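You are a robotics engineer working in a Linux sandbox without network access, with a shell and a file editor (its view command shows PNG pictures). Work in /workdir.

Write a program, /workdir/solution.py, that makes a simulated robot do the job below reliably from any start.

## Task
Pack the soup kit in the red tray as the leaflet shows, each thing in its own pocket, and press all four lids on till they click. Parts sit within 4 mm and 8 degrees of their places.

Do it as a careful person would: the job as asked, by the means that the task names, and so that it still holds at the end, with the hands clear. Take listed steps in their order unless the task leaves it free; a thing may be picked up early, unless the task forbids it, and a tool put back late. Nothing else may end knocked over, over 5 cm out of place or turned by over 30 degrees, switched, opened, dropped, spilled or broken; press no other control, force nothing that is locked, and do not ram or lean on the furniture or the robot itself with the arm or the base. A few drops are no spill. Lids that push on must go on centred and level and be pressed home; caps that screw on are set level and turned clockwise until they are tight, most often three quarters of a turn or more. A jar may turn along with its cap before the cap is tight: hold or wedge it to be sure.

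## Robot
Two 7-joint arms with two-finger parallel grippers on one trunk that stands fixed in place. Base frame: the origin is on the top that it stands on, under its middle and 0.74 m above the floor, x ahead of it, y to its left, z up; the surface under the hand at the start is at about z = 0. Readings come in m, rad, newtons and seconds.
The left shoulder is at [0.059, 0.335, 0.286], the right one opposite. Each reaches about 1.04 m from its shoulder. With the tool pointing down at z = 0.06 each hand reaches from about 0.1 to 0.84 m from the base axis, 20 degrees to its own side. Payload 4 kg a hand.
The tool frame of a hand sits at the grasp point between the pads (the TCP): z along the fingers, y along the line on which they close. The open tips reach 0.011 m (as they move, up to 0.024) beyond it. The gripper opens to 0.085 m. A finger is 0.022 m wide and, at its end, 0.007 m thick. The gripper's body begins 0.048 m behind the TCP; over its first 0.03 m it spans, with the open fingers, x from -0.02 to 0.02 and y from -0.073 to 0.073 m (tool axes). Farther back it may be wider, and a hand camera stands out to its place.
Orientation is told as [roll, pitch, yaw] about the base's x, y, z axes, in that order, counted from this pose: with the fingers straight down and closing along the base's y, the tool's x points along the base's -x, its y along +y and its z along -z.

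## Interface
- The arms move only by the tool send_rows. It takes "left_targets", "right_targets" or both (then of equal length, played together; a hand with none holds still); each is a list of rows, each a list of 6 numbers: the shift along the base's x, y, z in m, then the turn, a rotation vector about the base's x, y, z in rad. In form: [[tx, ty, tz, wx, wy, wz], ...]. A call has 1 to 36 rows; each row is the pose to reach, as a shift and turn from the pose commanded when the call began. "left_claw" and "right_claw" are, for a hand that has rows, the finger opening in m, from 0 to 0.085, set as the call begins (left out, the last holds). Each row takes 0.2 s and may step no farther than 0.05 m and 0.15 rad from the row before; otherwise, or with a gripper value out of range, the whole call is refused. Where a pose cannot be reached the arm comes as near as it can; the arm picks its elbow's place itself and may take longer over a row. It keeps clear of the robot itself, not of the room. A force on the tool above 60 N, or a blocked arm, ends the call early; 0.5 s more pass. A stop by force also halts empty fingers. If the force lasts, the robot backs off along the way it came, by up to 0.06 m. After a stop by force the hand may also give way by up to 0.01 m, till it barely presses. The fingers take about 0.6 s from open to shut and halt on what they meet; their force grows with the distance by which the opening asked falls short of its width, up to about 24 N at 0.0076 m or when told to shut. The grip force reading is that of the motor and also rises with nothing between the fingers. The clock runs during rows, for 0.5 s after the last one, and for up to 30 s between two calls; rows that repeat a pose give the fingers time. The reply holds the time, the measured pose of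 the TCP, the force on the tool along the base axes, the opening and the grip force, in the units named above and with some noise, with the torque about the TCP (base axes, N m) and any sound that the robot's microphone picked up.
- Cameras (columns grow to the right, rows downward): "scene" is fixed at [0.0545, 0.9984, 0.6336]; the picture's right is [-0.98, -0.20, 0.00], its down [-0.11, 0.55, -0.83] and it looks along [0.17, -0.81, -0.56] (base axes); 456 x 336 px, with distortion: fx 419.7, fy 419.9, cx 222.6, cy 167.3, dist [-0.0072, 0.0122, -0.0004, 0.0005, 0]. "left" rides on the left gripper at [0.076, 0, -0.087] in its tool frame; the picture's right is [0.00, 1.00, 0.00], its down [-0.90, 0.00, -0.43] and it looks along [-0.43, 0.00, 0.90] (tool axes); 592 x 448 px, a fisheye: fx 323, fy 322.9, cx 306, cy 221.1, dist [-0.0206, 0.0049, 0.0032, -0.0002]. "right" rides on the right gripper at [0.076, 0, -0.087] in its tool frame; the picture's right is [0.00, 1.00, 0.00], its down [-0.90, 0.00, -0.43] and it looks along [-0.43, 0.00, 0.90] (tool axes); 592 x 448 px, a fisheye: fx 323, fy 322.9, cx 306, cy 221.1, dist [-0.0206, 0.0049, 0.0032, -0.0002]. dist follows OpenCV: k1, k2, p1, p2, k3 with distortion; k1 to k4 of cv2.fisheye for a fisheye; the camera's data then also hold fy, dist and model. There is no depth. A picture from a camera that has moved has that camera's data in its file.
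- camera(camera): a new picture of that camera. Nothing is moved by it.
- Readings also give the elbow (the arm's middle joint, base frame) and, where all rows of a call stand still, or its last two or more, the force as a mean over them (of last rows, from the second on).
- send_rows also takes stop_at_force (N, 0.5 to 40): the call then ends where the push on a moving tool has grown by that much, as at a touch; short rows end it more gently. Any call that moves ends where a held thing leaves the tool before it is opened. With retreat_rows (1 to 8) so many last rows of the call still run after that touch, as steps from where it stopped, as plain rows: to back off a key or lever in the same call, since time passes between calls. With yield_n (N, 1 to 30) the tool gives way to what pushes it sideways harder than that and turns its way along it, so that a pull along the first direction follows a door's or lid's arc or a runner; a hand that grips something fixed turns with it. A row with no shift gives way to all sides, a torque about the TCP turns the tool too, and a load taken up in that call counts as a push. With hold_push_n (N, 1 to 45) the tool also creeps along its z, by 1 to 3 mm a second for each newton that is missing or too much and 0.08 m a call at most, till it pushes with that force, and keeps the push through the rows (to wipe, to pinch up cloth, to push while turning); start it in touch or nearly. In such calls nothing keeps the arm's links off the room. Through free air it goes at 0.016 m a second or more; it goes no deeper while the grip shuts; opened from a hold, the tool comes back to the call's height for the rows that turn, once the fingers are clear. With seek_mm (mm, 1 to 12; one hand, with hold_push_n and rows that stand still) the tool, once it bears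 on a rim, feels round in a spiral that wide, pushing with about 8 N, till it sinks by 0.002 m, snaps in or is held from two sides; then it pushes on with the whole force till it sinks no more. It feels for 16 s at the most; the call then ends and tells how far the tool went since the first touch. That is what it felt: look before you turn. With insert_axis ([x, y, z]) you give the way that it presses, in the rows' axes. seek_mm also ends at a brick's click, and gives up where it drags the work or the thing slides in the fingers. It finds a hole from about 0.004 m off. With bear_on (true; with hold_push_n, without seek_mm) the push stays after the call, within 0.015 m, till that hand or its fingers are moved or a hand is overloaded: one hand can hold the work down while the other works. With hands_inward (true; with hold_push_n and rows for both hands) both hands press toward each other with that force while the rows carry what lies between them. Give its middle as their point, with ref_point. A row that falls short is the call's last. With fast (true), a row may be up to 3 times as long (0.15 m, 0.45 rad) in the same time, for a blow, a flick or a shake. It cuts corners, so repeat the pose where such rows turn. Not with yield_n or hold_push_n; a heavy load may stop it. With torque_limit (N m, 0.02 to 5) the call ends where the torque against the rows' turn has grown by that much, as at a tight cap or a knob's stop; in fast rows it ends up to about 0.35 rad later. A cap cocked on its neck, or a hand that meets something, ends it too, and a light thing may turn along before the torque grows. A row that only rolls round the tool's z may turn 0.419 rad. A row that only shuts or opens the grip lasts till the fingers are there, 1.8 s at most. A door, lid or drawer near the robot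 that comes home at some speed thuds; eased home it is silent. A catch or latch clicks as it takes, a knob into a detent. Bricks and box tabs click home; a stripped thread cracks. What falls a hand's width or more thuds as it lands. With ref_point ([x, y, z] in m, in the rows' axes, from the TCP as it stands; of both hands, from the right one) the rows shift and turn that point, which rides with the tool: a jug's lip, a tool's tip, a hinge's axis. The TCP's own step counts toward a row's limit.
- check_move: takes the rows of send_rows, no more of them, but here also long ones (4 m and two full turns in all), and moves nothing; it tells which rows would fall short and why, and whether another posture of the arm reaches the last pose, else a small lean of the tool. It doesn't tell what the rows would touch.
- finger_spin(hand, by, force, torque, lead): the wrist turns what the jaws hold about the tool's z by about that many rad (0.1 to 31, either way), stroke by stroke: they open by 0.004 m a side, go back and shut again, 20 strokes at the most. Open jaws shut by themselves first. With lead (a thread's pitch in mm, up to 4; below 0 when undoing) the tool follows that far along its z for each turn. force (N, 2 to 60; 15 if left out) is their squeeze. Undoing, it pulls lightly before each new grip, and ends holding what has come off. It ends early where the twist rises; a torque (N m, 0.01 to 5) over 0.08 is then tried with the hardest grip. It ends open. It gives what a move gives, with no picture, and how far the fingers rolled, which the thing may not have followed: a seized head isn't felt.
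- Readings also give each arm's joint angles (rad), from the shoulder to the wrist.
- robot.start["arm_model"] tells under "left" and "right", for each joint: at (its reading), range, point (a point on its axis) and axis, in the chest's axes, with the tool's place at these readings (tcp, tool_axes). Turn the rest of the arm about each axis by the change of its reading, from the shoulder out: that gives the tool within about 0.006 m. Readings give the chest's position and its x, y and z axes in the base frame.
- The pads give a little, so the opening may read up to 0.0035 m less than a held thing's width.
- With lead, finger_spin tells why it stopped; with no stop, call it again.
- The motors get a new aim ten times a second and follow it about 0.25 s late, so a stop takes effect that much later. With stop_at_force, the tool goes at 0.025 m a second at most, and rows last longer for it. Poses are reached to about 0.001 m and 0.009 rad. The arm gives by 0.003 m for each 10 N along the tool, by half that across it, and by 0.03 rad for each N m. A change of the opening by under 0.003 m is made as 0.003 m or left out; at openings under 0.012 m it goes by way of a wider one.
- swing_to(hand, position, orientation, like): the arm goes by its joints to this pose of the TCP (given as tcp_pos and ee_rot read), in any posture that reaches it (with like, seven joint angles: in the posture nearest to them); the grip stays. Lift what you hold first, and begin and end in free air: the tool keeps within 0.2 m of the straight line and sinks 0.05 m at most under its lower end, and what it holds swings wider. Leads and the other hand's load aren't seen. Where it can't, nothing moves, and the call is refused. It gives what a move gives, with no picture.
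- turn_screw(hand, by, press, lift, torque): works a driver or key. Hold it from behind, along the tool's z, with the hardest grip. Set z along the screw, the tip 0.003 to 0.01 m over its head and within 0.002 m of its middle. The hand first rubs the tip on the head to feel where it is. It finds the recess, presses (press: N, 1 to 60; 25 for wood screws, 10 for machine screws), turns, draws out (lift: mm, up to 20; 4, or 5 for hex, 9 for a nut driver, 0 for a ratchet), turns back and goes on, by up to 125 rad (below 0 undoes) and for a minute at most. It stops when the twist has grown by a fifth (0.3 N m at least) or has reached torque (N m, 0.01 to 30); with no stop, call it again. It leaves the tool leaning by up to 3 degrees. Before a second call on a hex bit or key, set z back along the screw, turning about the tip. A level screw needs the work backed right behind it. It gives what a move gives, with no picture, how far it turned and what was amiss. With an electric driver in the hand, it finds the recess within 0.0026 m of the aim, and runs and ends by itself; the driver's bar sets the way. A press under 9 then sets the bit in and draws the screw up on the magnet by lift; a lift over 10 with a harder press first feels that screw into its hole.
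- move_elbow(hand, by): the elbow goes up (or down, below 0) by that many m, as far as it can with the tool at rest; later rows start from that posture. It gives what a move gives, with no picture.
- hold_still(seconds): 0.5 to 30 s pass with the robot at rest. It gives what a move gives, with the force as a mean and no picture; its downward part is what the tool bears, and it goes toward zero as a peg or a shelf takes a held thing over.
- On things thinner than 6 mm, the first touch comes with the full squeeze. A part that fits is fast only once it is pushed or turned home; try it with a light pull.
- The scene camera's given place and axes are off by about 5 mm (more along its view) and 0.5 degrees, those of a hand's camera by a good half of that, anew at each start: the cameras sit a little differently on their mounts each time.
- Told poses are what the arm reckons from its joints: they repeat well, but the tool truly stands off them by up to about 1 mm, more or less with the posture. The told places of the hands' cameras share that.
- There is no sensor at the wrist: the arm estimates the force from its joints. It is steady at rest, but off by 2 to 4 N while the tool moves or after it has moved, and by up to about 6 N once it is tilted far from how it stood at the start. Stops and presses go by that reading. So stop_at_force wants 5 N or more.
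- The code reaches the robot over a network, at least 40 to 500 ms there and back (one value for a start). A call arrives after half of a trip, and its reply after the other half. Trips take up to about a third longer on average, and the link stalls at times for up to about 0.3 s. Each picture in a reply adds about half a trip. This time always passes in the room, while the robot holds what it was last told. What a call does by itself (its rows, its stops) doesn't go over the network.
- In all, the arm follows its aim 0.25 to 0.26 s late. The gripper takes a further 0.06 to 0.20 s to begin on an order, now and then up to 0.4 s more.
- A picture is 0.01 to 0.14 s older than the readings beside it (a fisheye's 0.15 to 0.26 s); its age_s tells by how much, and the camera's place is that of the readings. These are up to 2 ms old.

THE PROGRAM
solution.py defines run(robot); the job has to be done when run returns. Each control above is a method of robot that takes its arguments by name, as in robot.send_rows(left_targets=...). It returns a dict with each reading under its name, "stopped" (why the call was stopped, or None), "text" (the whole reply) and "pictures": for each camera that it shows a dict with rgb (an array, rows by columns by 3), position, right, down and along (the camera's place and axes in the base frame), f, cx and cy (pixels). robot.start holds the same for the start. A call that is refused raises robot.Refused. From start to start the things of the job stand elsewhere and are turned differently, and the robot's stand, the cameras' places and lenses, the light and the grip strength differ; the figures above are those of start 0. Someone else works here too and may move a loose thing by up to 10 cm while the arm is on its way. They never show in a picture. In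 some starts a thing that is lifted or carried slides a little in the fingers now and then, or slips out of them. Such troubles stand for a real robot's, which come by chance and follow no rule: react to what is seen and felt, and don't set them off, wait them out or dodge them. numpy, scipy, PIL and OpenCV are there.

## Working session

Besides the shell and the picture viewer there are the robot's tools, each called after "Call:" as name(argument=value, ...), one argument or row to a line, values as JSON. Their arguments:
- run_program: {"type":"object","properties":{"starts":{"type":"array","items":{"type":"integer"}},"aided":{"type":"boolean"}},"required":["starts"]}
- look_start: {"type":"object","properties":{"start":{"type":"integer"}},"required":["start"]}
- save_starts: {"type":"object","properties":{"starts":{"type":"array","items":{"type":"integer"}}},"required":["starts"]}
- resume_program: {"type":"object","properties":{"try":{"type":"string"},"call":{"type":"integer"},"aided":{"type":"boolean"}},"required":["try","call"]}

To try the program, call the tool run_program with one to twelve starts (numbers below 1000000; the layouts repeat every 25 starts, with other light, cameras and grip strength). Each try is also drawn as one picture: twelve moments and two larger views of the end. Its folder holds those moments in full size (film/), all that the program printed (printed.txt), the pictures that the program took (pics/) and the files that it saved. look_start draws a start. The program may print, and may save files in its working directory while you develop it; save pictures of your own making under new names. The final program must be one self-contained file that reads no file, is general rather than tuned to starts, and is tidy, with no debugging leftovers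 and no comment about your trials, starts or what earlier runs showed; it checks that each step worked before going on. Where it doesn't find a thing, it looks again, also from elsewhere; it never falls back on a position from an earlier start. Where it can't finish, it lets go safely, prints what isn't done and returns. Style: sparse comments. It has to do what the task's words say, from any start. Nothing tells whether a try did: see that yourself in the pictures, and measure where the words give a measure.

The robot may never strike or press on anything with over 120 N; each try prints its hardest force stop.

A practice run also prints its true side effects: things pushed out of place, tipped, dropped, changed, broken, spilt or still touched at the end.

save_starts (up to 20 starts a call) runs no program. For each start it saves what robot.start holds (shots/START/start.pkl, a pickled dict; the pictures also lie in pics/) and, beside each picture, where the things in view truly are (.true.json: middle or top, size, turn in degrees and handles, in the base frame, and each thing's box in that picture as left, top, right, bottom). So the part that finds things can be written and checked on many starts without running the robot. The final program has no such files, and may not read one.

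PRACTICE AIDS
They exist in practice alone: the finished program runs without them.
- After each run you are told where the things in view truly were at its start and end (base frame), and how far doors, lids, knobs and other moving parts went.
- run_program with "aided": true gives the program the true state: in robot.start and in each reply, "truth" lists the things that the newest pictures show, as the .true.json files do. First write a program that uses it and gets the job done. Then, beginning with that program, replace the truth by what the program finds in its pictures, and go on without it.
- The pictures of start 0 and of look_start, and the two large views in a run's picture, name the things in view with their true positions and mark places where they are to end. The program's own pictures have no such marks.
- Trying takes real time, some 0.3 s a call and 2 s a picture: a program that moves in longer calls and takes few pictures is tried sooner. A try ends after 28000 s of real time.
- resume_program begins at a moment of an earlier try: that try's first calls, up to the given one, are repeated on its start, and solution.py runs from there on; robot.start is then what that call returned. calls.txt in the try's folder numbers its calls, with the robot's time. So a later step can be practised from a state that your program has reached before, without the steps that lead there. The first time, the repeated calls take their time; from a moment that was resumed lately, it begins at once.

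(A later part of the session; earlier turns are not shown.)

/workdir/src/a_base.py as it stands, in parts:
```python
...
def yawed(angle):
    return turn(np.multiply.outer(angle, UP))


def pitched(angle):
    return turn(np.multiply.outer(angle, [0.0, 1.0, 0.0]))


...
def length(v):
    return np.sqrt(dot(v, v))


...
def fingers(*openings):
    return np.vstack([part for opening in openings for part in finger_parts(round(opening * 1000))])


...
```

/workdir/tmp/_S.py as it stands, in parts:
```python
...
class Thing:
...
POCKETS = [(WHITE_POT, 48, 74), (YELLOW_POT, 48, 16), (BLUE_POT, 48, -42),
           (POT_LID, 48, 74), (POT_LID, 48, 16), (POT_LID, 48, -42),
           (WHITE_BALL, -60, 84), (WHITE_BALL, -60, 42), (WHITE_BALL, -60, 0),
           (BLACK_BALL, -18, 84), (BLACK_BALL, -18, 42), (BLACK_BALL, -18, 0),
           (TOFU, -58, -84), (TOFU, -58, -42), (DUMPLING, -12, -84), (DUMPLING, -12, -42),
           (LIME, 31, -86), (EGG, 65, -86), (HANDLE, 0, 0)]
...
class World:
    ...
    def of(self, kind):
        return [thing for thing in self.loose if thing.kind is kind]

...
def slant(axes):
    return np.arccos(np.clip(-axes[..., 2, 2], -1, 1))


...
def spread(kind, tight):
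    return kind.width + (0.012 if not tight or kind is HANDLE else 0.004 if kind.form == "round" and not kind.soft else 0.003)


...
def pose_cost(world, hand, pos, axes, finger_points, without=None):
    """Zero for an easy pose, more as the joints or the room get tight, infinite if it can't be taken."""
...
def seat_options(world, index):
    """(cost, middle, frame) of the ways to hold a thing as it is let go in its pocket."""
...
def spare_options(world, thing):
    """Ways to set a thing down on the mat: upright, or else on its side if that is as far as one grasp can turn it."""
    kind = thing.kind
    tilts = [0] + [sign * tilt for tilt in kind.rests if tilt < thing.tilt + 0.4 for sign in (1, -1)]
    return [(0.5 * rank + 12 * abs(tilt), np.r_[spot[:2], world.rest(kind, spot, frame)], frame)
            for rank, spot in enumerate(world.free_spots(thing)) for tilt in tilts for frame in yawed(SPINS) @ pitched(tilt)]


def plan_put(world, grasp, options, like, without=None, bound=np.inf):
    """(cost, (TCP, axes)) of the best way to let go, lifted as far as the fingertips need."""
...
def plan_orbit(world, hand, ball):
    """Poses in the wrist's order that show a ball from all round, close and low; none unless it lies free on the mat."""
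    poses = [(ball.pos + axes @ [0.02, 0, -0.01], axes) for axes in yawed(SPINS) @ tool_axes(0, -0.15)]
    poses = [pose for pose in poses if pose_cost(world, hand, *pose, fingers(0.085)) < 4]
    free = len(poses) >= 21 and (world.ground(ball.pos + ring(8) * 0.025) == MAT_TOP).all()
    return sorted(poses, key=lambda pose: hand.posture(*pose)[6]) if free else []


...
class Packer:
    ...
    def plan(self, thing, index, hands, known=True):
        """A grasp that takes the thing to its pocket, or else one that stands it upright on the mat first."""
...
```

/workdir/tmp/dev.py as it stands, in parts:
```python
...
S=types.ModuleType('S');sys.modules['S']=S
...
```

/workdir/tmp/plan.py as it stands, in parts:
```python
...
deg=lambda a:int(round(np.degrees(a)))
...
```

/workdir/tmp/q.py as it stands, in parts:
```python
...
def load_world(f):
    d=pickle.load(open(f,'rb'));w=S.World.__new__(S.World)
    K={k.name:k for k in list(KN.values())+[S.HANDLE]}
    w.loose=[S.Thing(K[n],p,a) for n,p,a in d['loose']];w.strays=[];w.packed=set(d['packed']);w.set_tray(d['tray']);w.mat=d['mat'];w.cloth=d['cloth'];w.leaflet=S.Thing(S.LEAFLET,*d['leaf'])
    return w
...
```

```bash
cd /workdir/tmp; cat > plan2.py <<'E'
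from q import *
from plan import Rob,deg
import time,glob,re
def worlds():
    out={}
    for r in sorted(glob.glob('/workdir/runs/0[3-6]*_start*')):
        fs=sorted(glob.glob(r+'/world*.pkl'),key=lambda f:int(re.findall(r'world(\d+)',f)[0]))
        if fs:
            d=pickle.load(open(fs[0],'rb'))
            if isinstance(d,dict) and len(d['loose'])==19 and not d['packed']: out[int(r.split('start')[1])%25]=fs[0]
    return out
def load(f):
    P=S.Packer(Rob);W=load_world(f);W.packed=P.packed;P.world=W;return P,W
if __name__=='__main__':
  Wd=worlds();print(sorted(Wd))
  first=int(sys.argv[1]); rng=np.random.default_rng(int(sys.argv[2]))
  for s in (map(int,sys.argv[3:]) if sys.argv[3:] else sorted(Wd)):
    if s not in Wd: continue
    P,W=load(Wd[s]);print('layout',s,flush=True)
    for i in range(19):
        kind=S.POCKETS[i][0];th=min(W.of(kind),key=lambda t:S.length(t.pos[:2]-W.tray[:2]))
        if i<first: W.loose.remove(th);P.packed.add(i);continue
        true=S.yawed(rng.uniform(0,7))@S.pitched(rng.choice(kind.rests)) if kind in P.stance_checks else None
        for k in range(7):
            t0=time.time()
            doubt=P.stance_checks.get(kind)
            hands=[h for h in P.hands() if doubt and S.plan_orbit(W,h,th)]
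            g,pick,direct=P.plan(th,i,hands or P.hands())
            P.hand=h=g.hand if g else P.left if th.pos[1]>0.1 else P.right
            n=len(S.plan_orbit(W,h,th)) if doubt else -1
            if doubt:
                th.axes=true if n else np.eye(3)
                g,pick,direct=P.plan(th,i,[h],bool(n))
            if not g: print('  FAIL',i,kind.name,th.pos,deg(th.tilt));W.loose.remove(th);break
            pc=S.pose_cost(W,h,*pick,S.fingers(S.spread(kind,False)),th)
            W.loose.remove(th)
            c,put=S.plan_put(W,g,S.seat_options(W,i) if direct else S.spare_options(W,th),pick[1])
            mid=put[0]+put[1]@g.offset
            h.pos,h.axes=put[0]+S.UP*.04,put[1]
            new=S.Thing(kind,mid-S.UP*.001,put[1]@g.axes.T)
            if pc>1.5 or time.time()-t0>8 or not direct or S.slant(pick[1])>.3 or doubt and n<23: print('  %2d %-10s'%(i,kind.name),(th.pos[:2]*1000).round(),'orbit',n,'tilt',deg(th.tilt),'->',deg(new.tilt),h.name[0],'slant',deg(S.slant(pick[1])),'pc %.1f'%pc,'off',(g.offset*1000).round()[::2],'|','put' if direct else 'STAGE',((mid-(W.seats[i].pos if direct else 0))*1000).round(1),'slant',deg(S.slant(put[1])),'c %.1f'%c,'t %.1f'%(time.time()-t0),flush=True)
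            if direct: break
            th=new;W.loose.append(th)
            if doubt and n: true=th.axes
        else: print('  ENDLESS',i);W.loose.remove(th)
        P.packed.add(i)
E
timeout 570 python3 plan2.py 16 0 | cut -c1-170
```

```text
[0, 1, 2, 3, 4, 5, 6, 7, 8, 9, 10, 11, 12, 13, 14, 15, 16, 17, 18, 19, 20, 21, 22, 23, 24]
layout 0
  16 lime       [322. 546.] orbit 0 tilt 0 -> 0 l slant 12 pc 0.1 off [ 0. 19.] | STAGE [360. 360.  24.] slant 12 c 0.1 t 0.6
  16 lime       [360. 360.] orbit 0 tilt 0 -> 0 l slant 12 pc 0.0 off [ 0. 19.] | STAGE [360. 360.  24.] slant 12 c 0.1 t 0.6
  16 lime       [360. 360.] orbit 0 tilt 0 -> 0 l slant 12 pc 0.0 off [ 0. 19.] | STAGE [360. 360.  24.] slant 12 c 0.1 t 0.4
  16 lime       [360. 360.] orbit 0 tilt 0 -> 0 l slant 12 pc 0.0 off [ 0. 19.] | STAGE [360. 360.  24.] slant 12 c 0.1 t 0.4
  16 lime       [360. 360.] orbit 0 tilt 0 -> 0 l slant 12 pc 0.0 off [ 0. 19.] | STAGE [360. 360.  24.] slant 12 c 0.1 t 0.5
  16 lime       [360. 360.] orbit 0 tilt 0 -> 0 l slant 12 pc 0.0 off [ 0. 19.] | STAGE [360. 360.  24.] slant 12 c 0.1 t 0.5
  16 lime       [360. 360.] orbit 0 tilt 0 -> 0 l slant 12 pc 0.0 off [ 0. 19.] | STAGE [360. 360.  24.] slant 12 c 0.1 t 0.8
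  ENDLESS 16
  17 egg        [470. 498.] orbit 0 tilt 0 -> 0 l slant 12 pc 0.0 off [ 0. 19.] | STAGE [360.  360.   22.5] slant 12 c 0.1 t 2.4
  17 egg        [360. 360.] orbit 0 tilt 0 -> 0 l slant 12 pc 0.0 off [ 0. 19.] | STAGE [360.  360.   22.5] slant 12 c 0.1 t 3.3
  17 egg        [360. 360.] orbit 0 tilt 0 -> 0 l slant 12 pc 0.0 off [ 0. 19.] | STAGE [360.  360.   22.5] slant 12 c 0.1 t 2.2
  17 egg        [360. 360.] orbit 0 tilt 0 -> 0 l slant 12 pc 0.0 off [ 0. 19.] | STAGE [360.  360.   22.5] slant 12 c 0.1 t 2.3
  17 egg        [360. 360.] orbit 0 tilt 0 -> 0 l slant 12 pc 0.0 off [ 0. 19.] | STAGE [360.  360.   22.5] slant 12 c 0.1 t 2.4
  17 egg        [360. 360.] orbit 0 tilt 0 -> 0 l slant 12 pc 0.0 off [ 0. 19.] | STAGE [360.  360.   22.5] slant 12 c 0.1 t 2.4
  17 egg        [360. 360.] orbit 0 tilt 0 -> 0 l slant 12 pc 0.0 off [ 0. 19.] | STAGE [360.  360.   22.5] slant 12 c 0.1 t 2.3
  ENDLESS 17
layout 1
  16 lime       [327. 566.] orbit 0 tilt 0 -> 0 l slant 12 pc 0.0 off [ 0. 19.] | STAGE [360. 360.  24.] slant 12 c 0.1 t 1.0
  16 lime       [360. 360.] orbit 0 tilt 0 -> 0 l slant 12 pc 0.0 off [ 0. 19.] | STAGE [360. 360.  24.] slant 12 c 0.1 t 0.7
  16 lime       [360. 360.] orbit 0 tilt 0 -> 0 l slant 12 pc 0.0 off [ 0. 19.] | STAGE [360. 360.  24.] slant 12 c 0.1 t 0.7
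  16 lime       [360. 360.] orbit 0 tilt 0 -> 0 l slant 12 pc 0.0 off [ 0. 19.] | STAGE [360. 360.  24.] slant 12 c 0.1 t 0.7
  16 lime       [360. 360.] orbit 0 tilt 0 -> 0 l slant 12 pc 0.0 off [ 0. 19.] | STAGE [360. 360.  24.] slant 12 c 0.1 t 0.7
  16 lime       [360. 360.] orbit 0 tilt 0 -> 0 l slant 12 pc 0.0 off [ 0. 19.] | STAGE [360. 360.  24.] slant 12 c 0.1 t 0.6
  16 lime       [360. 360.] orbit 0 tilt 0 -> 0 l slant 12 pc 0.0 off [ 0. 19.] | STAGE [360. 360.  24.] slant 12 c 0.1 t 0.6
  ENDLESS 16
  17 egg        [549. 453.] orbit 0 tilt 0 -> 0 l slant 12 pc 0.0 off [ 0. 19.] | STAGE [360.  360.   22.5] slant 12 c 0.1 t 2.5
  17 egg        [360. 360.] orbit 0 tilt 0 -> 0 l slant 12 pc 0.0 off [ 0. 19.] | STAGE [360.  360.   22.5] slant 12 c 0.1 t 3.1
  17 egg        [360. 360.] orbit 0 tilt 0 -> 0 l slant 12 pc 0.0 off [ 0. 19.] | STAGE [360.  360.   22.5] slant 12 c 0.1 t 3.4
  17 egg        [360. 360.] orbit 0 tilt 0 -> 0 l slant 12 pc 0.0 off [ 0. 19.] | STAGE [360.  360.   22.5] slant 12 c 0.1 t 2.5
  17 egg        [360. 360.] orbit 0 tilt 0 -> 0 l slant 12 pc 0.0 off [ 0. 19.] | STAGE [360.  360.   22.5] slant 12 c 0.1 t 2.6
  17 egg        [360. 360.] orbit 0 tilt 0 -> 0 l slant 12 pc 0.0 off [ 0. 19.] | STAGE [360.  360.   22.5] slant 12 c 0.1 t 2.2
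  17 egg        [360. 360.] orbit 0 tilt 0 -> 0 l slant 12 pc 0.0 off [ 0. 19.] | STAGE [360.  360.   22.5] slant 12 c 0.1 t 2.5
  ENDLESS 17
layout 2
  16 lime       [368. 499.] orbit 0 tilt 0 -> 0 l slant 12 pc 0.0 off [ 0. 19.] | STAGE [360. 410.  24.] slant 12 c 0.1 t 0.3
  16 lime       [360. 410.] orbit 0 tilt 0 -> 0 l slant 12 pc 0.0 off [ 0. 19.] | STAGE [360. 380.  24.] slant 12 c 0.1 t 0.3
  16 lime       [360. 380.] orbit 0 tilt 0 -> 0 l slant 12 pc 0.0 off [ 0. 19.] | STAGE [360. 360.  24.] slant 12 c 0.1 t 0.4
  16 lime       [360. 360.] orbit 0 tilt 0 -> 0 l slant 12 pc 0.0 off [ 0. 19.] | STAGE [360. 360.  24.] slant 12 c 0.1 t 0.4
  16 lime       [360. 360.] orbit 0 tilt 0 -> 0 l slant 12 pc 0.0 off [ 0. 19.] | STAGE [360. 360.  24.] slant 12 c 0.1 t 0.4
  16 lime       [360. 360.] orbit 0 tilt 0 -> 0 l slant 12 pc 0.0 off [ 0. 19.] | STAGE [360. 360.  24.] slant 12 c 0.1 t 0.4
  16 lime       [360. 360.] orbit 0 tilt 0 -> 0 l slant 12 pc 0.0 off [ 0. 19.] | STAGE [360. 360.  24.] slant 12 c 0.1 t 0.4
  ENDLESS 16
  17 egg        [486. 498.] orbit 0 tilt 0 -> 0 l slant 12 pc 0.0 off [ 0. 19.] | STAGE [360.  360.   22.5] slant 12 c 0.1 t 2.5
  17 egg        [360. 360.] orbit 0 tilt 0 -> 0 l slant 12 pc 0.0 off [ 0. 19.] | STAGE [360.  360.   22.5] slant 12 c 0.1 t 3.4
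  17 egg        [360. 360.] orbit 0 tilt 0 -> 0 l slant 12 pc 0.0 off [ 0. 19.] | STAGE [360.  360.   22.5] slant 12 c 0.1 t 3.2
  17 egg        [360. 360.] orbit 0 tilt 0 -> 0 l slant 12 pc 0.0 off [ 0. 19.] | STAGE [360.  360.   22.5] slant 12 c 0.1 t 3.4
  17 egg        [360. 360.] orbit 0 tilt 0 -> 0 l slant 12 pc 0.0 off [ 0. 19.] | STAGE [360.  360.   22.5] slant 12 c 0.1 t 2.9
  17 egg        [360. 360.] orbit 0 tilt 0 -> 0 l slant 12 pc 0.0 off [ 0. 19.] | STAGE [360.  360.   22.5] slant 12 c 0.1 t 3.2
  17 egg        [360. 360.] orbit 0 tilt 0 -> 0 l slant 12 pc 0.0 off [ 0. 19.] | STAGE [360.  360.   22.5] slant 12 c 0.1 t 3.2
  ENDLESS 17
layout 3
  16 lime       [317. 556.] orbit 0 tilt 0 -> 0 l slant 12 pc 0.1 off [-3. 19.] | STAGE [360. 360.  24.] slant 12 c 0.1 t 0.9
  16 lime       [360. 360.] orbit 0 tilt 0 -> 0 l slant 12 pc 0.0 off [ 0. 19.] | STAGE [360. 360.  24.] slant 12 c 0.1 t 0.4
  16 lime       [360. 360.] orbit 0 tilt 0 -> 0 l slant 12 pc 0.0 off [ 0. 19.] | STAGE [360. 360.  24.] slant 12 c 0.1 t 0.5
  16 lime       [360. 360.] orbit 0 tilt 0 -> 0 l slant 12 pc 0.0 off [ 0. 19.] | STAGE [360. 360.  24.] slant 12 c 0.1 t 0.5
  16 lime       [360. 360.] orbit 0 tilt 0 -> 0 l slant 12 pc 0.0 off [ 0. 19.] | STAGE [360. 360.  24.] slant 12 c 0.1 t 0.6
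  16 lime       [360. 360.] orbit 0 tilt 0 -> 0 l slant 12 pc 0.0 off [ 0. 19.] | STAGE [360. 360.  24.] slant 12 c 0.1 t 0.5
  16 lime       [360. 360.] orbit 0 tilt 0 -> 0 l slant 12 pc 0.0 off [ 0. 19.] | STAGE [360. 360.  24.] slant 12 c 0.1 t 0.6
  ENDLESS 16
  17 egg        [471. 459.] orbit 22 tilt 143 -> 76 l slant 8 pc 0.0 off [-3. 19.] | STAGE [360.  420.   22.5] slant 59 c 21.1 t 6.0
  17 egg        [360. 420.] orbit 0 tilt 0 -> 0 l slant 12 pc 0.0 off [ 0. 19.] | STAGE [360.  400.   22.5] slant 12 c 0.1 t 2.6
  17 egg        [360. 400.] orbit 0 tilt 0 -> 0 l slant 12 pc 0.0 off [ 0. 19.] | STAGE [360.  390.   22.5] slant 12 c 0.1 t 2.7
  17 egg        [360. 390.] orbit 0 tilt 0 -> 0 l slant 12 pc 0.0 off [ 0. 19.] | STAGE [360.  380.   22.5] slant 12 c 0.1 t 3.0
  17 egg        [360. 380.] orbit 0 tilt 0 -> 0 l slant 12 pc 0.0 off [ 0. 19.] | STAGE [360.  370.   22.5] slant 12 c 0.1 t 3.0
  17 egg        [360. 370.] orbit 0 tilt 0 -> 0 l slant 12 pc 0.0 off [ 0. 19.] | STAGE [360.  360.   22.5] slant 12 c 0.1 t 2.3
  17 egg        [360. 360.] orbit 0 tilt 0 -> 0 l slant 12 pc 0.0 off [ 0. 19.] | STAGE [360.  360.   22.5] slant 12 c 0.1 t 2.9
  ENDLESS 17
layout 4
  16 lime       [368. 535.] orbit 0 tilt 0 -> 0 l slant 12 pc 0.0 off [ 0. 19.] | STAGE [360. 410.  24.] slant 12 c 0.1 t 0.3
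  16 lime       [360. 410.] orbit 0 tilt 0 -> 0 l slant 12 pc 0.0 off [ 0. 19.] | STAGE [360. 380.  24.] slant 12 c 0.1 t 0.5
  16 lime       [360. 380.] orbit 0 tilt 0 -> 0 l slant 12 pc 0.0 off [ 0. 19.] | STAGE [360. 360.  24.] slant 12 c 0.1 t 0.6
  16 lime       [360. 360.] orbit 0 tilt 0 -> 0 l slant 12 pc 0.0 off [ 0. 19.] | STAGE [360. 360.  24.] slant 12 c 0.1 t 0.5
  16 lime       [360. 360.] orbit 0 tilt 0 -> 0 l slant 12 pc 0.0 off [ 0. 19.] | STAGE [360. 360.  24.] slant 12 c 0.1 t 0.4
  16 lime       [360. 360.] orbit 0 tilt 0 -> 0 l slant 12 pc 0.0 off [ 0. 19.] | STAGE [360. 360.  24.] slant 12 c 0.1 t 0.5
  16 lime       [360. 360.] orbit 0 tilt 0 -> 0 l slant 12 pc 0.0 off [ 0. 19.] | STAGE [360. 360.  24.] slant 12 c 0.1 t 0.4
  ENDLESS 16
  17 egg        [488. 486.] orbit 0 tilt 0 -> 0 l slant 12 pc 0.0 off [ 0. 19.] | STAGE [360.  360.   22.5] slant 12 c 0.1 t 2.0
  17 egg        [360. 360.] orbit 0 tilt 0 -> 0 l slant 12 pc 0.0 off [ 0. 19.] | STAGE [360.  360.   22.5] slant 12 c 0.1 t 2.4
  17 egg        [360. 360.] orbit 0 tilt 0 -> 0 l slant 12 pc 0.0 off [ 0. 19.] | STAGE [360.  360.   22.5] slant 12 c 0.1 t 3.2
  17 egg        [360. 360.] orbit 0 tilt 0 -> 0 l slant 12 pc 0.0 off [ 0. 19.] | STAGE [360.  360.   22.5] slant 12 c 0.1 t 3.4
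  17 egg        [360. 360.] orbit 0 tilt 0 -> 0 l slant 12 pc 0.0 off [ 0. 19.] | STAGE [360.  360.   22.5] slant 12 c 0.1 t 2.5
  17 egg        [360. 360.] orbit 0 tilt 0 -> 0 l slant 12 pc 0.0 off [ 0. 19.] | STAGE [360.  360.   22.5] slant 12 c 0.1 t 2.6
  17 egg        [360. 360.] orbit 0 tilt 0 -> 0 l slant 12 pc 0.0 off [ 0. 19.] | STAGE [360.  360.   22.5] slant 12 c 0.1 t 2.4
  ENDLESS 17
layout 5
  16 lime       [390. 383.] orbit 0 tilt 0 -> 0 l slant 12 pc 0.0 off [ 0. 19.] | STAGE [360. 260.  24.] slant 12 c 0.1 t 0.3
  16 lime       [360. 260.] orbit 0 tilt 0 -> 0 l slant 12 pc 0.0 off [ 0. 19.] | STAGE [360. 260.  24.] slant 12 c 0.1 t 0.4
  16 lime       [360. 260.] orbit 0 tilt 0 -> 0 l slant 12 pc 0.0 off [ 0. 19.] | STAGE [360. 260.  24.] slant 12 c 0.1 t 0.4
  16 lime       [360. 260.] orbit 0 tilt 0 -> 0 l slant 12 pc 0.0 off [ 0. 19.] | STAGE [360. 260.  24.] slant 12 c 0.1 t 0.4
  16 lime       [360. 260.] orbit 0 tilt 0 -> 0 l slant 12 pc 0.0 off [ 0. 19.] | STAGE [360. 260.  24.] slant 12 c 0.1 t 0.4
  16 lime       [360. 260.] orbit 0 tilt 0 -> 0 l slant 12 pc 0.0 off [ 0. 19.] | STAGE [360. 260.  24.] slant 12 c 0.1 t 0.4
  16 lime       [360. 260.] orbit 0 tilt 0 -> 0 l slant 12 pc 0.0 off [ 0. 19.] | STAGE [360. 260.  24.] slant 12 c 0.1 t 0.4
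  ENDLESS 16
  17 egg        [507. 369.] orbit 0 tilt 0 -> 0 l slant 12 pc 0.0 off [ 0. 19.] | STAGE [360.  260.   22.5] slant 12 c 0.1 t 1.7
  17 egg        [360. 260.] orbit 0 tilt 0 -> 0 r slant 0 pc 0.0 off [ 0. 19.] | STAGE [360.  260.   22.5] slant 0 c 0.0 t 3.2
  17 egg        [360. 260.] orbit 0 tilt 0 -> 0 r slant 0 pc 0.0 off [ 0. 19.] | STAGE [360.  260.   22.5] slant 0 c 0.0 t 3.3
  17 egg        [360. 260.] orbit 0 tilt 0 -> 0 r slant 0 pc 0.0 off [ 0. 19.] | STAGE [360.  260.   22.5] slant 0 c 0.0 t 3.1
  17 egg        [360. 260.] orbit 0 tilt 0 -> 0 r slant 0 pc 0.0 off [ 0. 19.] | STAGE [360.  260.   22.5] slant 0 c 0.0 t 3.4
  17 egg        [360. 260.] orbit 0 tilt 0 -> 0 r slant 0 pc 0.0 off [ 0. 19.] | STAGE [360.  260.   22.5] slant 0 c 0.0 t 3.8
  17 egg        [360. 260.] orbit 0 tilt 0 -> 0 r slant 0 pc 0.0 off [ 0. 19.] | STAGE [360.  260.   22.5] slant 0 c 0.0 t 4.0
  ENDLESS 17
layout 6
  16 lime       [374. 540.] orbit 0 tilt 0 -> 0 l slant 12 pc 0.0 off [ 0. 19.] | STAGE [360. 390.  24.] slant 12 c 0.1 t 0.2
  16 lime       [360. 390.] orbit 0 tilt 0 -> 0 l slant 12 pc 0.0 off [ 0. 19.] | STAGE [360. 360.  24.] slant 12 c 0.1 t 0.4
  16 lime       [360. 360.] orbit 0 tilt 0 -> 0 l slant 12 pc 0.0 off [ 0. 19.] | STAGE [360. 360.  24.] slant 12 c 0.1 t 0.5
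  16 lime       [360. 360.] orbit 0 tilt 0 -> 0 l slant 12 pc 0.0 off [ 0. 19.] | STAGE [360. 360.  24.] slant 12 c 0.1 t 0.5
  16 lime       [360. 360.] orbit 0 tilt 0 -> 0 l slant 12 pc 0.0 off [ 0. 19.] | STAGE [360. 360.  24.] slant 12 c 0.1 t 0.4
  16 lime       [360. 360.] orbit 0 tilt 0 -> 0 l slant 12 pc 0.0 off [ 0. 19.] | STAGE [360. 360.  24.] slant 12 c 0.1 t 0.4
  16 lime       [360. 360.] orbit 0 tilt 0 -> 0 l slant 12 pc 0.0 off [ 0. 19.] | STAGE [360. 360.  24.] slant 12 c 0.1 t 0.4
  ENDLESS 16
  17 egg        [560. 528.] orbit 0 tilt 0 -> 0 l slant 12 pc 0.0 off [ 0. 19.] | STAGE [360.  360.   22.5] slant 12 c 0.1 t 1.7
  17 egg        [360. 360.] orbit 0 tilt 0 -> 0 l slant 12 pc 0.0 off [ 0. 19.] | STAGE [360.  360.   22.5] slant 12 c 0.1 t 2.1
  17 egg        [360. 360.] orbit 0 tilt 0 -> 0 l slant 12 pc 0.0 off [ 0. 19.] | STAGE [360.  360.   22.5] slant 12 c 0.1 t 2.4
  17 egg        [360. 360.] orbit 0 tilt 0 -> 0 l slant 12 pc 0.0 off [ 0. 19.] | STAGE [360.  360.   22.5] slant 12 c 0.1 t 2.2
  17 egg        [360. 360.] orbit 0 tilt 0 -> 0 l slant 12 pc 0.0 off [ 0. 19.] | STAGE [360.  360.   22.5] slant 12 c 0.1 t 2.2
  17 egg        [360. 360.] orbit 0 tilt 0 -> 0 l slant 12 pc 0.0 off [ 0. 19.] | STAGE [360.  360.   22.5] slant 12 c 0.1 t 2.7
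  17 egg        [360. 360.] orbit 0 tilt 0 -> 0 l slant 12 pc 0.0 off [ 0. 19.] | STAGE [360.  360.   22.5] slant 12 c 0.1 t 2.5
  ENDLESS 17
layout 7
  16 lime       [367. 458.] orbit 0 tilt 0 -> 0 l slant 12 pc 0.0 off [ 0. 19.] | STAGE [360. 380.  24.] slant 12 c 0.1 t 0.3
  16 lime       [360. 380.] orbit 0 tilt 0 -> 0 l slant 12 pc 0.0 off [ 0. 19.] | STAGE [360. 360.  24.] slant 12 c 0.1 t 0.4
  16 lime       [360. 360.] orbit 0 tilt 0 -> 0 l slant 12 pc 0.0 off [ 0. 19.] | STAGE [360. 360.  24.] slant 12 c 0.1 t 0.4
  16 lime       [360. 360.] orbit 0 tilt 0 -> 0 l slant 12 pc 0.0 off [ 0. 19.] | STAGE [360. 360.  24.] slant 12 c 0.1 t 0.4
  16 lime       [360. 360.] orbit 0 tilt 0 -> 0 l slant 12 pc 0.0 off [ 0. 19.] | STAGE [360. 360.  24.] slant 12 c 0.1 t 0.4
  16 lime       [360. 360.] orbit 0 tilt 0 -> 0 l slant 12 pc 0.0 off [ 0. 19.] | STAGE [360. 360.  24.] slant 12 c 0.1 t 0.4
  16 lime       [360. 360.] orbit 0 tilt 0 -> 0 l slant 12 pc 0.0 off [ 0. 19.] | STAGE [360. 360.  24.] slant 12 c 0.1 t 0.4
  ENDLESS 16
  17 egg        [474. 583.] orbit 0 tilt 0 -> 0 l slant 12 pc 0.0 off [ 0. 19.] | STAGE [360.  360.   22.5] slant 12 c 0.1 t 1.9
  17 egg        [360. 360.] orbit 0 tilt 0 -> 0 l slant 12 pc 0.0 off [ 0. 19.] | STAGE [360.  360.   22.5] slant 12 c 0.1 t 3.0
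  17 egg        [360. 360.] orbit 0 tilt 0 -> 0 l slant 12 pc 0.0 off [ 0. 19.] | STAGE [360.  360.   22.5] slant 12 c 0.1 t 2.6
  17 egg        [360. 360.] orbit 0 tilt 0 -> 0 l slant 12 pc 0.0 off [ 0. 19.] | STAGE [360.  360.   22.5] slant 12 c 0.1 t 2.1
  17 egg        [360. 360.] orbit 0 tilt 0 -> 0 l slant 12 pc 0.0 off [ 0. 19.] | STAGE [360.  360.   22.5] slant 12 c 0.1 t 2.2
  17 egg        [360. 360.] orbit 0 tilt 0 -> 0 l slant 12 pc 0.0 off [ 0. 19.] | STAGE [360.  360.   22.5] slant 12 c 0.1 t 2.2
  17 egg        [360. 360.] orbit 0 tilt 0 -> 0 l slant 12 pc 0.0 off [ 0. 19.] | STAGE [360.  360.   22.5] slant 12 c 0.1 t 2.1
  ENDLESS 17
layout 8
  16 lime       [350. 300.] orbit 0 tilt 0 -> 0 r slant 0 pc 0.0 off [ 0. 19.] | STAGE [360. 260.  24.] slant 0 c 0.0 t 0.4
  16 lime       [360. 260.] orbit 0 tilt 0 -> 0 r slant 0 pc 0.0 off [ 0. 19.] | STAGE [360. 260.  24.] slant 0 c 0.0 t 0.2
  16 lime       [360. 260.] orbit 0 tilt 0 -> 0 r slant 0 pc 0.0 off [ 0. 19.] | STAGE [360. 260.  24.] slant 0 c 0.0 t 0.2
< truncated lines 142-252 >
....0 off [ 0. 19.] | STAGE [360.  360.   22.5] slant 12 c 0.1 t 3.3
  17 egg        [360. 360.] orbit 0 tilt 0 -> 0 l slant 12 pc 0.0 off [ 0. 19.] | STAGE [360.  360.   22.5] slant 12 c 0.1 t 3.4
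  17 egg        [360. 360.] orbit 0 tilt 0 -> 0 l slant 12 pc 0.0 off [ 0. 19.] | STAGE [360.  360.   22.5] slant 12 c 0.1 t 3.0
  17 egg        [360. 360.] orbit 0 tilt 0 -> 0 l slant 12 pc 0.0 off [ 0. 19.] | STAGE [360.  360.   22.5] slant 12 c 0.1 t 3.1
  ENDLESS 17
layout 15
  16 lime       [361. 432.] orbit 0 tilt 0 -> 0 l slant 12 pc 0.0 off [ 0. 19.] | STAGE [360. 390.  24.] slant 12 c 0.1 t 0.4
  16 lime       [360. 390.] orbit 0 tilt 0 -> 0 l slant 12 pc 0.0 off [ 0. 19.] | STAGE [360. 360.  24.] slant 12 c 0.1 t 0.5
  16 lime       [360. 360.] orbit 0 tilt 0 -> 0 l slant 12 pc 0.0 off [ 0. 19.] | STAGE [360. 330.  24.] slant 12 c 0.2 t 0.6
  16 lime       [360. 330.] orbit 0 tilt 0 -> 0 l slant 12 pc 0.0 off [ 0. 19.] | STAGE [360. 310.  24.] slant 12 c 0.1 t 0.7
  16 lime       [360. 310.] orbit 0 tilt 0 -> 0 l slant 12 pc 0.0 off [ 0. 19.] | STAGE [360. 310.  24.] slant 12 c 0.1 t 0.8
  16 lime       [360. 310.] orbit 0 tilt 0 -> 0 l slant 12 pc 0.0 off [ 0. 19.] | STAGE [360. 310.  24.] slant 12 c 0.1 t 0.5
  16 lime       [360. 310.] orbit 0 tilt 0 -> 0 l slant 12 pc 0.0 off [ 0. 19.] | STAGE [360. 310.  24.] slant 12 c 0.1 t 0.7
  ENDLESS 16
  17 egg        [437. 502.] orbit 0 tilt 0 -> 0 l slant 12 pc 0.0 off [ 0. 19.] | STAGE [360.  310.   22.5] slant 12 c 0.1 t 2.6
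  17 egg        [360. 310.] orbit 0 tilt 0 -> 0 r slant 0 pc 0.0 off [ 0. 19.] | STAGE [360.  310.   22.5] slant 0 c 0.0 t 4.9
  17 egg        [360. 310.] orbit 0 tilt 0 -> 0 r slant 0 pc 0.0 off [ 0. 19.] | STAGE [360.  310.   22.5] slant 0 c 0.0 t 4.9
  17 egg        [360. 310.] orbit 0 tilt 0 -> 0 r slant 0 pc 0.0 off [ 0. 19.] | STAGE [360.  310.   22.5] slant 0 c 0.0 t 5.2
  17 egg        [360. 310.] orbit 0 tilt 0 -> 0 r slant 0 pc 0.0 off [ 0. 19.] | STAGE [360.  310.   22.5] slant 0 c 0.0 t 4.3
  17 egg        [360. 310.] orbit 0 tilt 0 -> 0 r slant 0 pc 0.0 off [ 0. 19.] | STAGE [360.  310.   22.5] slant 0 c 0.0 t 4.1
  17 egg        [360. 310.] orbit 0 tilt 0 -> 0 r slant 0 pc 0.0 off [ 0. 19.] | STAGE [360.  310.   22.5] slant 0 c 0.0 t 4.4
  ENDLESS 17
layout 16
  16 lime       [323. 542.] orbit 0 tilt 0 -> 0 l slant 12 pc 0.6 off [ 0. 19.] | STAGE [360. 360.  24.] slant 12 c 0.1 t 0.8
  16 lime       [360. 360.] orbit 0 tilt 0 -> 0 l slant 12 pc 0.0 off [ 0. 19.] | STAGE [360. 360.  24.] slant 12 c 0.1 t 0.5
  16 lime       [360. 360.] orbit 0 tilt 0 -> 0 l slant 12 pc 0.0 off [ 0. 19.] | STAGE [360. 360.  24.] slant 12 c 0.1 t 0.5
  16 lime       [360. 360.] orbit 0 tilt 0 -> 0 l slant 12 pc 0.0 off [ 0. 19.] | STAGE [360. 360.  24.] slant 12 c 0.1 t 0.7
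  16 lime       [360. 360.] orbit 0 tilt 0 -> 0 l slant 12 pc 0.0 off [ 0. 19.] | STAGE [360. 360.  24.] slant 12 c 0.1 t 0.5
  16 lime       [360. 360.] orbit 0 tilt 0 -> 0 l slant 12 pc 0.0 off [ 0. 19.] | STAGE [360. 360.  24.] slant 12 c 0.1 t 0.5
  16 lime       [360. 360.] orbit 0 tilt 0 -> 0 l slant 12 pc 0.0 off [ 0. 19.] | STAGE [360. 360.  24.] slant 12 c 0.1 t 0.7
  ENDLESS 16
  17 egg        [483. 513.] orbit 0 tilt 0 -> 0 l slant 12 pc 0.0 off [ 0. 19.] | STAGE [360.  360.   22.5] slant 12 c 0.1 t 2.2
  17 egg        [360. 360.] orbit 0 tilt 0 -> 0 l slant 12 pc 0.0 off [ 0. 19.] | STAGE [360.  360.   22.5] slant 12 c 0.1 t 3.0
  17 egg        [360. 360.] orbit 0 tilt 0 -> 0 l slant 12 pc 0.0 off [ 0. 19.] | STAGE [360.  360.   22.5] slant 12 c 0.1 t 3.3
  17 egg        [360. 360.] orbit 0 tilt 0 -> 0 l slant 12 pc 0.0 off [ 0. 19.] | STAGE [360.  360.   22.5] slant 12 c 0.1 t 3.3
  17 egg        [360. 360.] orbit 0 tilt 0 -> 0 l slant 12 pc 0.0 off [ 0. 19.] | STAGE [360.  360.   22.5] slant 12 c 0.1 t 3.2
  17 egg        [360. 360.] orbit 0 tilt 0 -> 0 l slant 12 pc 0.0 off [ 0. 19.] | STAGE [360.  360.   22.5] slant 12 c 0.1 t 2.9
  17 egg        [360. 360.] orbit 0 tilt 0 -> 0 l slant 12 pc 0.0 off [ 0. 19.] | STAGE [360.  360.   22.5] slant 12 c 0.1 t 2.6
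  ENDLESS 17
layout 17
  16 lime       [377. 320.] orbit 0 tilt 0 -> 0 l slant 12 pc 0.0 off [ 0. 19.] | STAGE [360. 210.  24.] slant 12 c 0.1 t 0.5
  16 lime       [360. 210.] orbit 23 tilt 143 -> 76 r slant 33 pc 0.2 off [-3. 19.] | STAGE [360. 210.  24.] slant 36 c 17.6 t 2.1
  16 lime       [360. 210.] orbit 23 tilt 76 -> 0 r slant 31 pc 0.0 off [ 0. 19.] | STAGE [360. 210.  24.] slant 45 c 2.6 t 3.1
  17 egg        [488. 367.] orbit 0 tilt 0 -> 0 l slant 12 pc 0.0 off [ 0. 19.] | STAGE [360.  210.   22.5] slant 12 c 0.1 t 1.8
  17 egg        [360. 210.] orbit 23 tilt 143 -> 76 r slant 33 pc 0.0 off [ 3. 22.] | STAGE [360.  210.   22.5] slant 36 c 17.4 t 3.9
  17 egg        [360. 210.] orbit 23 tilt 76 -> 0 r slant 31 pc 0.0 off [ 0. 19.] | STAGE [360.  210.   22.5] slant 45 c 2.6 t 2.3
layout 18
  16 lime       [313. 438.] orbit 0 tilt 0 -> 0 l slant 12 pc 1.1 off [ 3. 19.] | STAGE [360. 260.  24.] slant 12 c 0.1 t 0.9
  16 lime       [360. 260.] orbit 0 tilt 0 -> 0 r slant 0 pc 0.0 off [ 0. 19.] | STAGE [360. 260.  24.] slant 0 c 0.0 t 0.4
  16 lime       [360. 260.] orbit 0 tilt 0 -> 0 r slant 0 pc 0.0 off [ 0. 19.] | STAGE [360. 260.  24.] slant 0 c 0.0 t 0.4
  16 lime       [360. 260.] orbit 0 tilt 0 -> 0 r slant 0 pc 0.0 off [ 0. 19.] | STAGE [360. 260.  24.] slant 0 c 0.0 t 0.4
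  16 lime       [360. 260.] orbit 0 tilt 0 -> 0 r slant 0 pc 0.0 off [ 0. 19.] | STAGE [360. 260.  24.] slant 0 c 0.0 t 0.4
  16 lime       [360. 260.] orbit 0 tilt 0 -> 0 r slant 0 pc 0.0 off [ 0. 19.] | STAGE [360. 260.  24.] slant 0 c 0.0 t 0.4
  16 lime       [360. 260.] orbit 0 tilt 0 -> 0 r slant 0 pc 0.0 off [ 0. 19.] | STAGE [360. 260.  24.] slant 0 c 0.0 t 0.4
  ENDLESS 16
  17 egg        [496. 393.] orbit 0 tilt 0 -> 0 l slant 12 pc 0.0 off [ 0. 19.] | STAGE [360.  260.   22.5] slant 12 c 0.1 t 2.0
  17 egg        [360. 260.] orbit 0 tilt 0 -> 0 r slant 0 pc 0.0 off [ 0. 19.] | STAGE [360.  260.   22.5] slant 0 c 0.0 t 3.4
  17 egg        [360. 260.] orbit 0 tilt 0 -> 0 r slant 0 pc 0.0 off [ 0. 19.] | STAGE [360.  260.   22.5] slant 0 c 0.0 t 3.2
  17 egg        [360. 260.] orbit 0 tilt 0 -> 0 r slant 0 pc 0.0 off [ 0. 19.] | STAGE [360.  260.   22.5] slant 0 c 0.0 t 3.1
  17 egg        [360. 260.] orbit 0 tilt 0 -> 0 r slant 0 pc 0.0 off [ 0. 19.] | STAGE [360.  260.   22.5] slant 0 c 0.0 t 3.2
  17 egg        [360. 260.] orbit 0 tilt 0 -> 0 r slant 0 pc 0.0 off [ 0. 19.] | STAGE [360.  260.   22.5] slant 0 c 0.0 t 3.8
  17 egg        [360. 260.] orbit 0 tilt 0 -> 0 r slant 0 pc 0.0 off [ 0. 19.] | STAGE [360.  260.   22.5] slant 0 c 0.0 t 4.1
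  ENDLESS 17
layout 19
  16 lime       [361. 394.] orbit 0 tilt 0 -> 0 l slant 12 pc 0.0 off [ 0. 19.] | STAGE [360. 350.  24.] slant 12 c 0.1 t 0.5
  16 lime       [360. 350.] orbit 0 tilt 0 -> 0 l slant 12 pc 0.0 off [ 0. 19.] | STAGE [360. 320.  24.] slant 12 c 0.2 t 0.4
  16 lime       [360. 320.] orbit 0 tilt 0 -> 0 l slant 12 pc 0.0 off [ 0. 19.] | STAGE [360. 290.  24.] slant 12 c 0.1 t 0.6
  16 lime       [360. 290.] orbit 0 tilt 0 -> 0 l slant 12 pc 0.0 off [ 0. 19.] | STAGE [360. 260.  24.] slant 12 c 0.1 t 0.6
  16 lime       [360. 260.] orbit 0 tilt 0 -> 0 l slant 12 pc 0.0 off [ 0. 19.] | STAGE [360. 260.  24.] slant 12 c 0.1 t 0.6
  16 lime       [360. 260.] orbit 0 tilt 0 -> 0 l slant 12 pc 0.0 off [ 0. 19.] | STAGE [360. 260.  24.] slant 12 c 0.1 t 0.6
  16 lime       [360. 260.] orbit 0 tilt 0 -> 0 l slant 12 pc 0.0 off [ 0. 19.] | STAGE [360. 260.  24.] slant 12 c 0.1 t 0.6
  ENDLESS 16
  17 egg        [494. 291.] orbit 0 tilt 0 -> 0 l slant 0 pc 0.0 off [ 0. 19.] | STAGE [380.  260.   22.5] slant 0 c 0.3 t 2.5
  17 egg        [380. 260.] orbit 0 tilt 0 -> 0 l slant 12 pc 0.0 off [ 0. 19.] | STAGE [370.  260.   22.5] slant 12 c 0.1 t 4.4
  17 egg        [370. 260.] orbit 0 tilt 0 -> 0 r slant 0 pc 0.0 off [ 0. 19.] | STAGE [360.  260.   22.5] slant 0 c 0.0 t 4.2
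  17 egg        [360. 260.] orbit 0 tilt 0 -> 0 r slant 0 pc 0.0 off [ 0. 19.] | STAGE [360.  260.   22.5] slant 0 c 0.0 t 3.7
  17 egg        [360. 260.] orbit 0 tilt 0 -> 0 r slant 0 pc 0.0 off [ 0. 19.] | STAGE [360.  260.   22.5] slant 0 c 0.0 t 3.7
  17 egg        [360. 260.] orbit 0 tilt 0 -> 0 r slant 0 pc 0.0 off [ 0. 19.] | STAGE [360.  260.   22.5] slant 0 c 0.0 t 3.6
  17 egg        [360. 260.] orbit 0 tilt 0 -> 0 r slant 0 pc 0.0 off [ 0. 19.] | STAGE [360.  260.   22.5] slant 0 c 0.0 t 3.1
  ENDLESS 17
layout 20
  16 lime       [154. 516.] orbit 0 tilt 0 -> 0 r slant 24 pc 1.4 off [-3. 19.] | STAGE [360. 360.  24.] slant 24 c 0.5 t 2.9
  16 lime       [360. 360.] orbit 0 tilt 0 -> 0 l slant 12 pc 0.0 off [ 0. 19.] | STAGE [360. 360.  24.] slant 12 c 0.1 t 0.4
  16 lime       [360. 360.] orbit 0 tilt 0 -> 0 l slant 12 pc 0.0 off [ 0. 19.] | STAGE [360. 360.  24.] slant 12 c 0.1 t 0.4
  16 lime       [360. 360.] orbit 0 tilt 0 -> 0 l slant 12 pc 0.0 off [ 0. 19.] | STAGE [360. 360.  24.] slant 12 c 0.1 t 0.4
  16 lime       [360. 360.] orbit 0 tilt 0 -> 0 l slant 12 pc 0.0 off [ 0. 19.] | STAGE [360. 360.  24.] slant 12 c 0.1 t 0.4
  16 lime       [360. 360.] orbit 0 tilt 0 -> 0 l slant 12 pc 0.0 off [ 0. 19.] | STAGE [360. 360.  24.] slant 12 c 0.1 t 0.4
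  16 lime       [360. 360.] orbit 0 tilt 0 -> 0 l slant 12 pc 0.0 off [ 0. 19.] | STAGE [360. 360.  24.] slant 12 c 0.1 t 0.4
  ENDLESS 16
  17 egg        [469. 480.] orbit 24 tilt 44 -> 0 l slant 20 pc 0.0 off [ 0. 19.] | STAGE [360.  360.   22.5] slant 24 c 0.8 t 2.1
  17 egg        [360. 360.] orbit 0 tilt 0 -> 0 l slant 12 pc 0.0 off [ 0. 19.] | STAGE [360.  360.   22.5] slant 12 c 0.1 t 2.5
  17 egg        [360. 360.] orbit 0 tilt 0 -> 0 l slant 12 pc 0.0 off [ 0. 19.] | STAGE [360.  360.   22.5] slant 12 c 0.1 t 2.1
  17 egg        [360. 360.] orbit 0 tilt 0 -> 0 l slant 12 pc 0.0 off [ 0. 19.] | STAGE [360.  360.   22.5] slant 12 c 0.1 t 2.4
  17 egg        [360. 360.] orbit 0 tilt 0 -> 0 l slant 12 pc 0.0 off [ 0. 19.] | STAGE [360.  360.   22.5] slant 12 c 0.1 t 2.6
  17 egg        [360. 360.] orbit 0 tilt 0 -> 0 l slant 12 pc 0.0 off [ 0. 19.] | STAGE [360.  360.   22.5] slant 12 c 0.1 t 2.1
  17 egg        [360. 360.] orbit 0 tilt 0 -> 0 l slant 12 pc 0.0 off [ 0. 19.] | STAGE [360.  360.   22.5] slant 12 c 0.1 t 2.1
  ENDLESS 17
layout 21
  16 lime       [312. 554.] orbit 0 tilt 0 -> 0 l slant 12 pc 0.2 off [-3. 19.] | STAGE [360. 360.  24.] slant 12 c 0.1 t 1.0
  16 lime       [360. 360.] orbit 0 tilt 0 -> 0 l slant 12 pc 0.0 off [ 0. 19.] | STAGE [360. 360.  24.] slant 12 c 0.1 t 0.6
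  16 lime       [360. 360.] orbit 0 tilt 0 -> 0 l slant 12 pc 0.0 off [ 0. 19.] | STAGE [360. 360.  24.] slant 12 c 0.1 t 0.5
  16 lime       [360. 360.] orbit 0 tilt 0 -> 0 l slant 12 pc 0.0 off [ 0. 19.] | STAGE [360. 360.  24.] slant 12 c 0.1 t 0.5
  16 lime       [360. 360.] orbit 0 tilt 0 -> 0 l slant 12 pc 0.0 off [ 0. 19.] | STAGE [360. 360.  24.] slant 12 c 0.1 t 0.4
  16 lime       [360. 360.] orbit 0 tilt 0 -> 0 l slant 12 pc 0.0 off [ 0. 19.] | STAGE [360. 360.  24.] slant 12 c 0.1 t 0.4
  16 lime       [360. 360.] orbit 0 tilt 0 -> 0 l slant 12 pc 0.0 off [ 0. 19.] | STAGE [360. 360.  24.] slant 12 c 0.1 t 0.4
  ENDLESS 16
  17 egg        [437. 487.] orbit 0 tilt 0 -> 0 l slant 12 pc 0.0 off [ 0. 19.] | STAGE [360.  360.   22.5] slant 12 c 0.1 t 1.9
  17 egg        [360. 360.] orbit 0 tilt 0 -> 0 l slant 12 pc 0.0 off [ 0. 19.] | STAGE [360.  360.   22.5] slant 12 c 0.1 t 2.1
  17 egg        [360. 360.] orbit 0 tilt 0 -> 0 l slant 12 pc 0.0 off [ 0. 19.] | STAGE [360.  360.   22.5] slant 12 c 0.1 t 2.1
  17 egg        [360. 360.] orbit 0 tilt 0 -> 0 l slant 12 pc 0.0 off [ 0. 19.] | STAGE [360.  360.   22.5] slant 12 c 0.1 t 2.2
  17 egg        [360. 360.] orbit 0 tilt 0 -> 0 l slant 12 pc 0.0 off [ 0. 19.] | STAGE [360.  360.   22.5] slant 12 c 0.1 t 2.1
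  17 egg        [360. 360.] orbit 0 tilt 0 -> 0 l slant 12 pc 0.0 off [ 0. 19.] | STAGE [360.  360.   22.5] slant 12 c 0.1 t 2.1
  17 egg        [360. 360.] orbit 0 tilt 0 -> 0 l slant 12 pc 0.0 off [ 0. 19.] | STAGE [360.  360.   22.5] slant 12 c 0.1 t 2.0
  ENDLESS 17
layout 22
  16 lime       [179. 430.] orbit 0 tilt 0 -> 0 r slant 12 pc 1.3 off [-3. 19.] | STAGE [360. 260.  24.] slant 12 c 0.1 t 1.2
  16 lime       [360. 260.] orbit 0 tilt 0 -> 0 r slant 0 pc 0.0 off [ 0. 19.] | STAGE [360. 260.  24.] slant 0 c 0.0 t 0.3
  16 lime       [360. 260.] orbit 0 tilt 0 -> 0 r slant 0 pc 0.0 off [ 0. 19.] | STAGE [360. 260.  24.] slant 0 c 0.0 t 0.2
  16 lime       [360. 260.] orbit 0 tilt 0 -> 0 r slant 0 pc 0.0 off [ 0. 19.] | STAGE [360. 260.  24.] slant 0 c 0.0 t 0.2
  16 lime       [360. 260.] orbit 0 tilt 0 -> 0 r slant 0 pc 0.0 off [ 0. 19.] | STAGE [360. 260.  24.] slant 0 c 0.0 t 0.2
  16 lime       [360. 260.] orbit 0 tilt 0 -> 0 r slant 0 pc 0.0 off [ 0. 19.] | STAGE [360. 260.  24.] slant 0 c 0.0 t 0.2
  16 lime       [360. 260.] orbit 0 tilt 0 -> 0 r slant 0 pc 0.0 off [ 0. 19.] | STAGE [360. 260.  24.] slant 0 c 0.0 t 0.2
  ENDLESS 16
  17 egg        [529. 313.] orbit 0 tilt 0 -> 0 l slant 0 pc 2.9 off [ 3. 19.] | STAGE [370.  260.   22.5] slant 0 c 0.4 t 1.0
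  17 egg        [370. 260.] orbit 0 tilt 0 -> 0 l slant 12 pc 0.0 off [ 0. 19.] | STAGE [360.  260.   22.5] slant 12 c 0.1 t 3.1
  17 egg        [360. 260.] orbit 0 tilt 0 -> 0 l slant 12 pc 0.0 off [ 0. 19.] | STAGE [360.  260.   22.5] slant 12 c 0.1 t 3.2
  17 egg        [360. 260.] orbit 0 tilt 0 -> 0 l slant 12 pc 0.0 off [ 0. 19.] | STAGE [360.  260.   22.5] slant 12 c 0.1 t 3.3
  17 egg        [360. 260.] orbit 0 tilt 0 -> 0 l slant 12 pc 0.0 off [ 0. 19.] | STAGE [360.  260.   22.5] slant 12 c 0.1 t 3.3
  17 egg        [360. 260.] orbit 0 tilt 0 -> 0 l slant 12 pc 0.0 off [ 0. 19.] | STAGE [360.  260.   22.5] slant 12 c 0.1 t 3.4
  17 egg        [360. 260.] orbit 0 tilt 0 -> 0 l slant 12 pc 0.0 off [ 0. 19.] | STAGE [360.  260.   22.5] slant 12 c 0.1 t 3.4
  ENDLESS 17
layout 23
  16 lime       [389. 484.] orbit 0 tilt 0 -> 0 l slant 12 pc 0.0 off [ 0. 19.] | STAGE [360. 360.  24.] slant 12 c 0.1 t 0.3
  16 lime       [360. 360.] orbit 0 tilt 0 -> 0 l slant 12 pc 0.0 off [ 0. 19.] | STAGE [360. 360.  24.] slant 12 c 0.1 t 0.4
  16 lime       [360. 360.] orbit 0 tilt 0 -> 0 l slant 12 pc 0.0 off [ 0. 19.] | STAGE [360. 360.  24.] slant 12 c 0.1 t 0.4
  16 lime       [360. 360.] orbit 0 tilt 0 -> 0 l slant 12 pc 0.0 off [ 0. 19.] | STAGE [360. 360.  24.] slant 12 c 0.1 t 0.4
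  16 lime       [360. 360.] orbit 0 tilt 0 -> 0 l slant 12 pc 0.0 off [ 0. 19.] | STAGE [360. 360.  24.] slant 12 c 0.1 t 0.4
  16 lime       [360. 360.] orbit 0 tilt 0 -> 0 l slant 12 pc 0.0 off [ 0. 19.] | STAGE [360. 360.  24.] slant 12 c 0.1 t 0.4
  16 lime       [360. 360.] orbit 0 tilt 0 -> 0 l slant 12 pc 0.0 off [ 0. 19.] | STAGE [360. 360.  24.] slant 12 c 0.1 t 0.4
  ENDLESS 16
  17 egg        [482. 572.] orbit 0 tilt 0 -> 0 l slant 12 pc 0.0 off [ 0. 19.] | STAGE [360.  360.   22.5] slant 12 c 0.1 t 1.8
```

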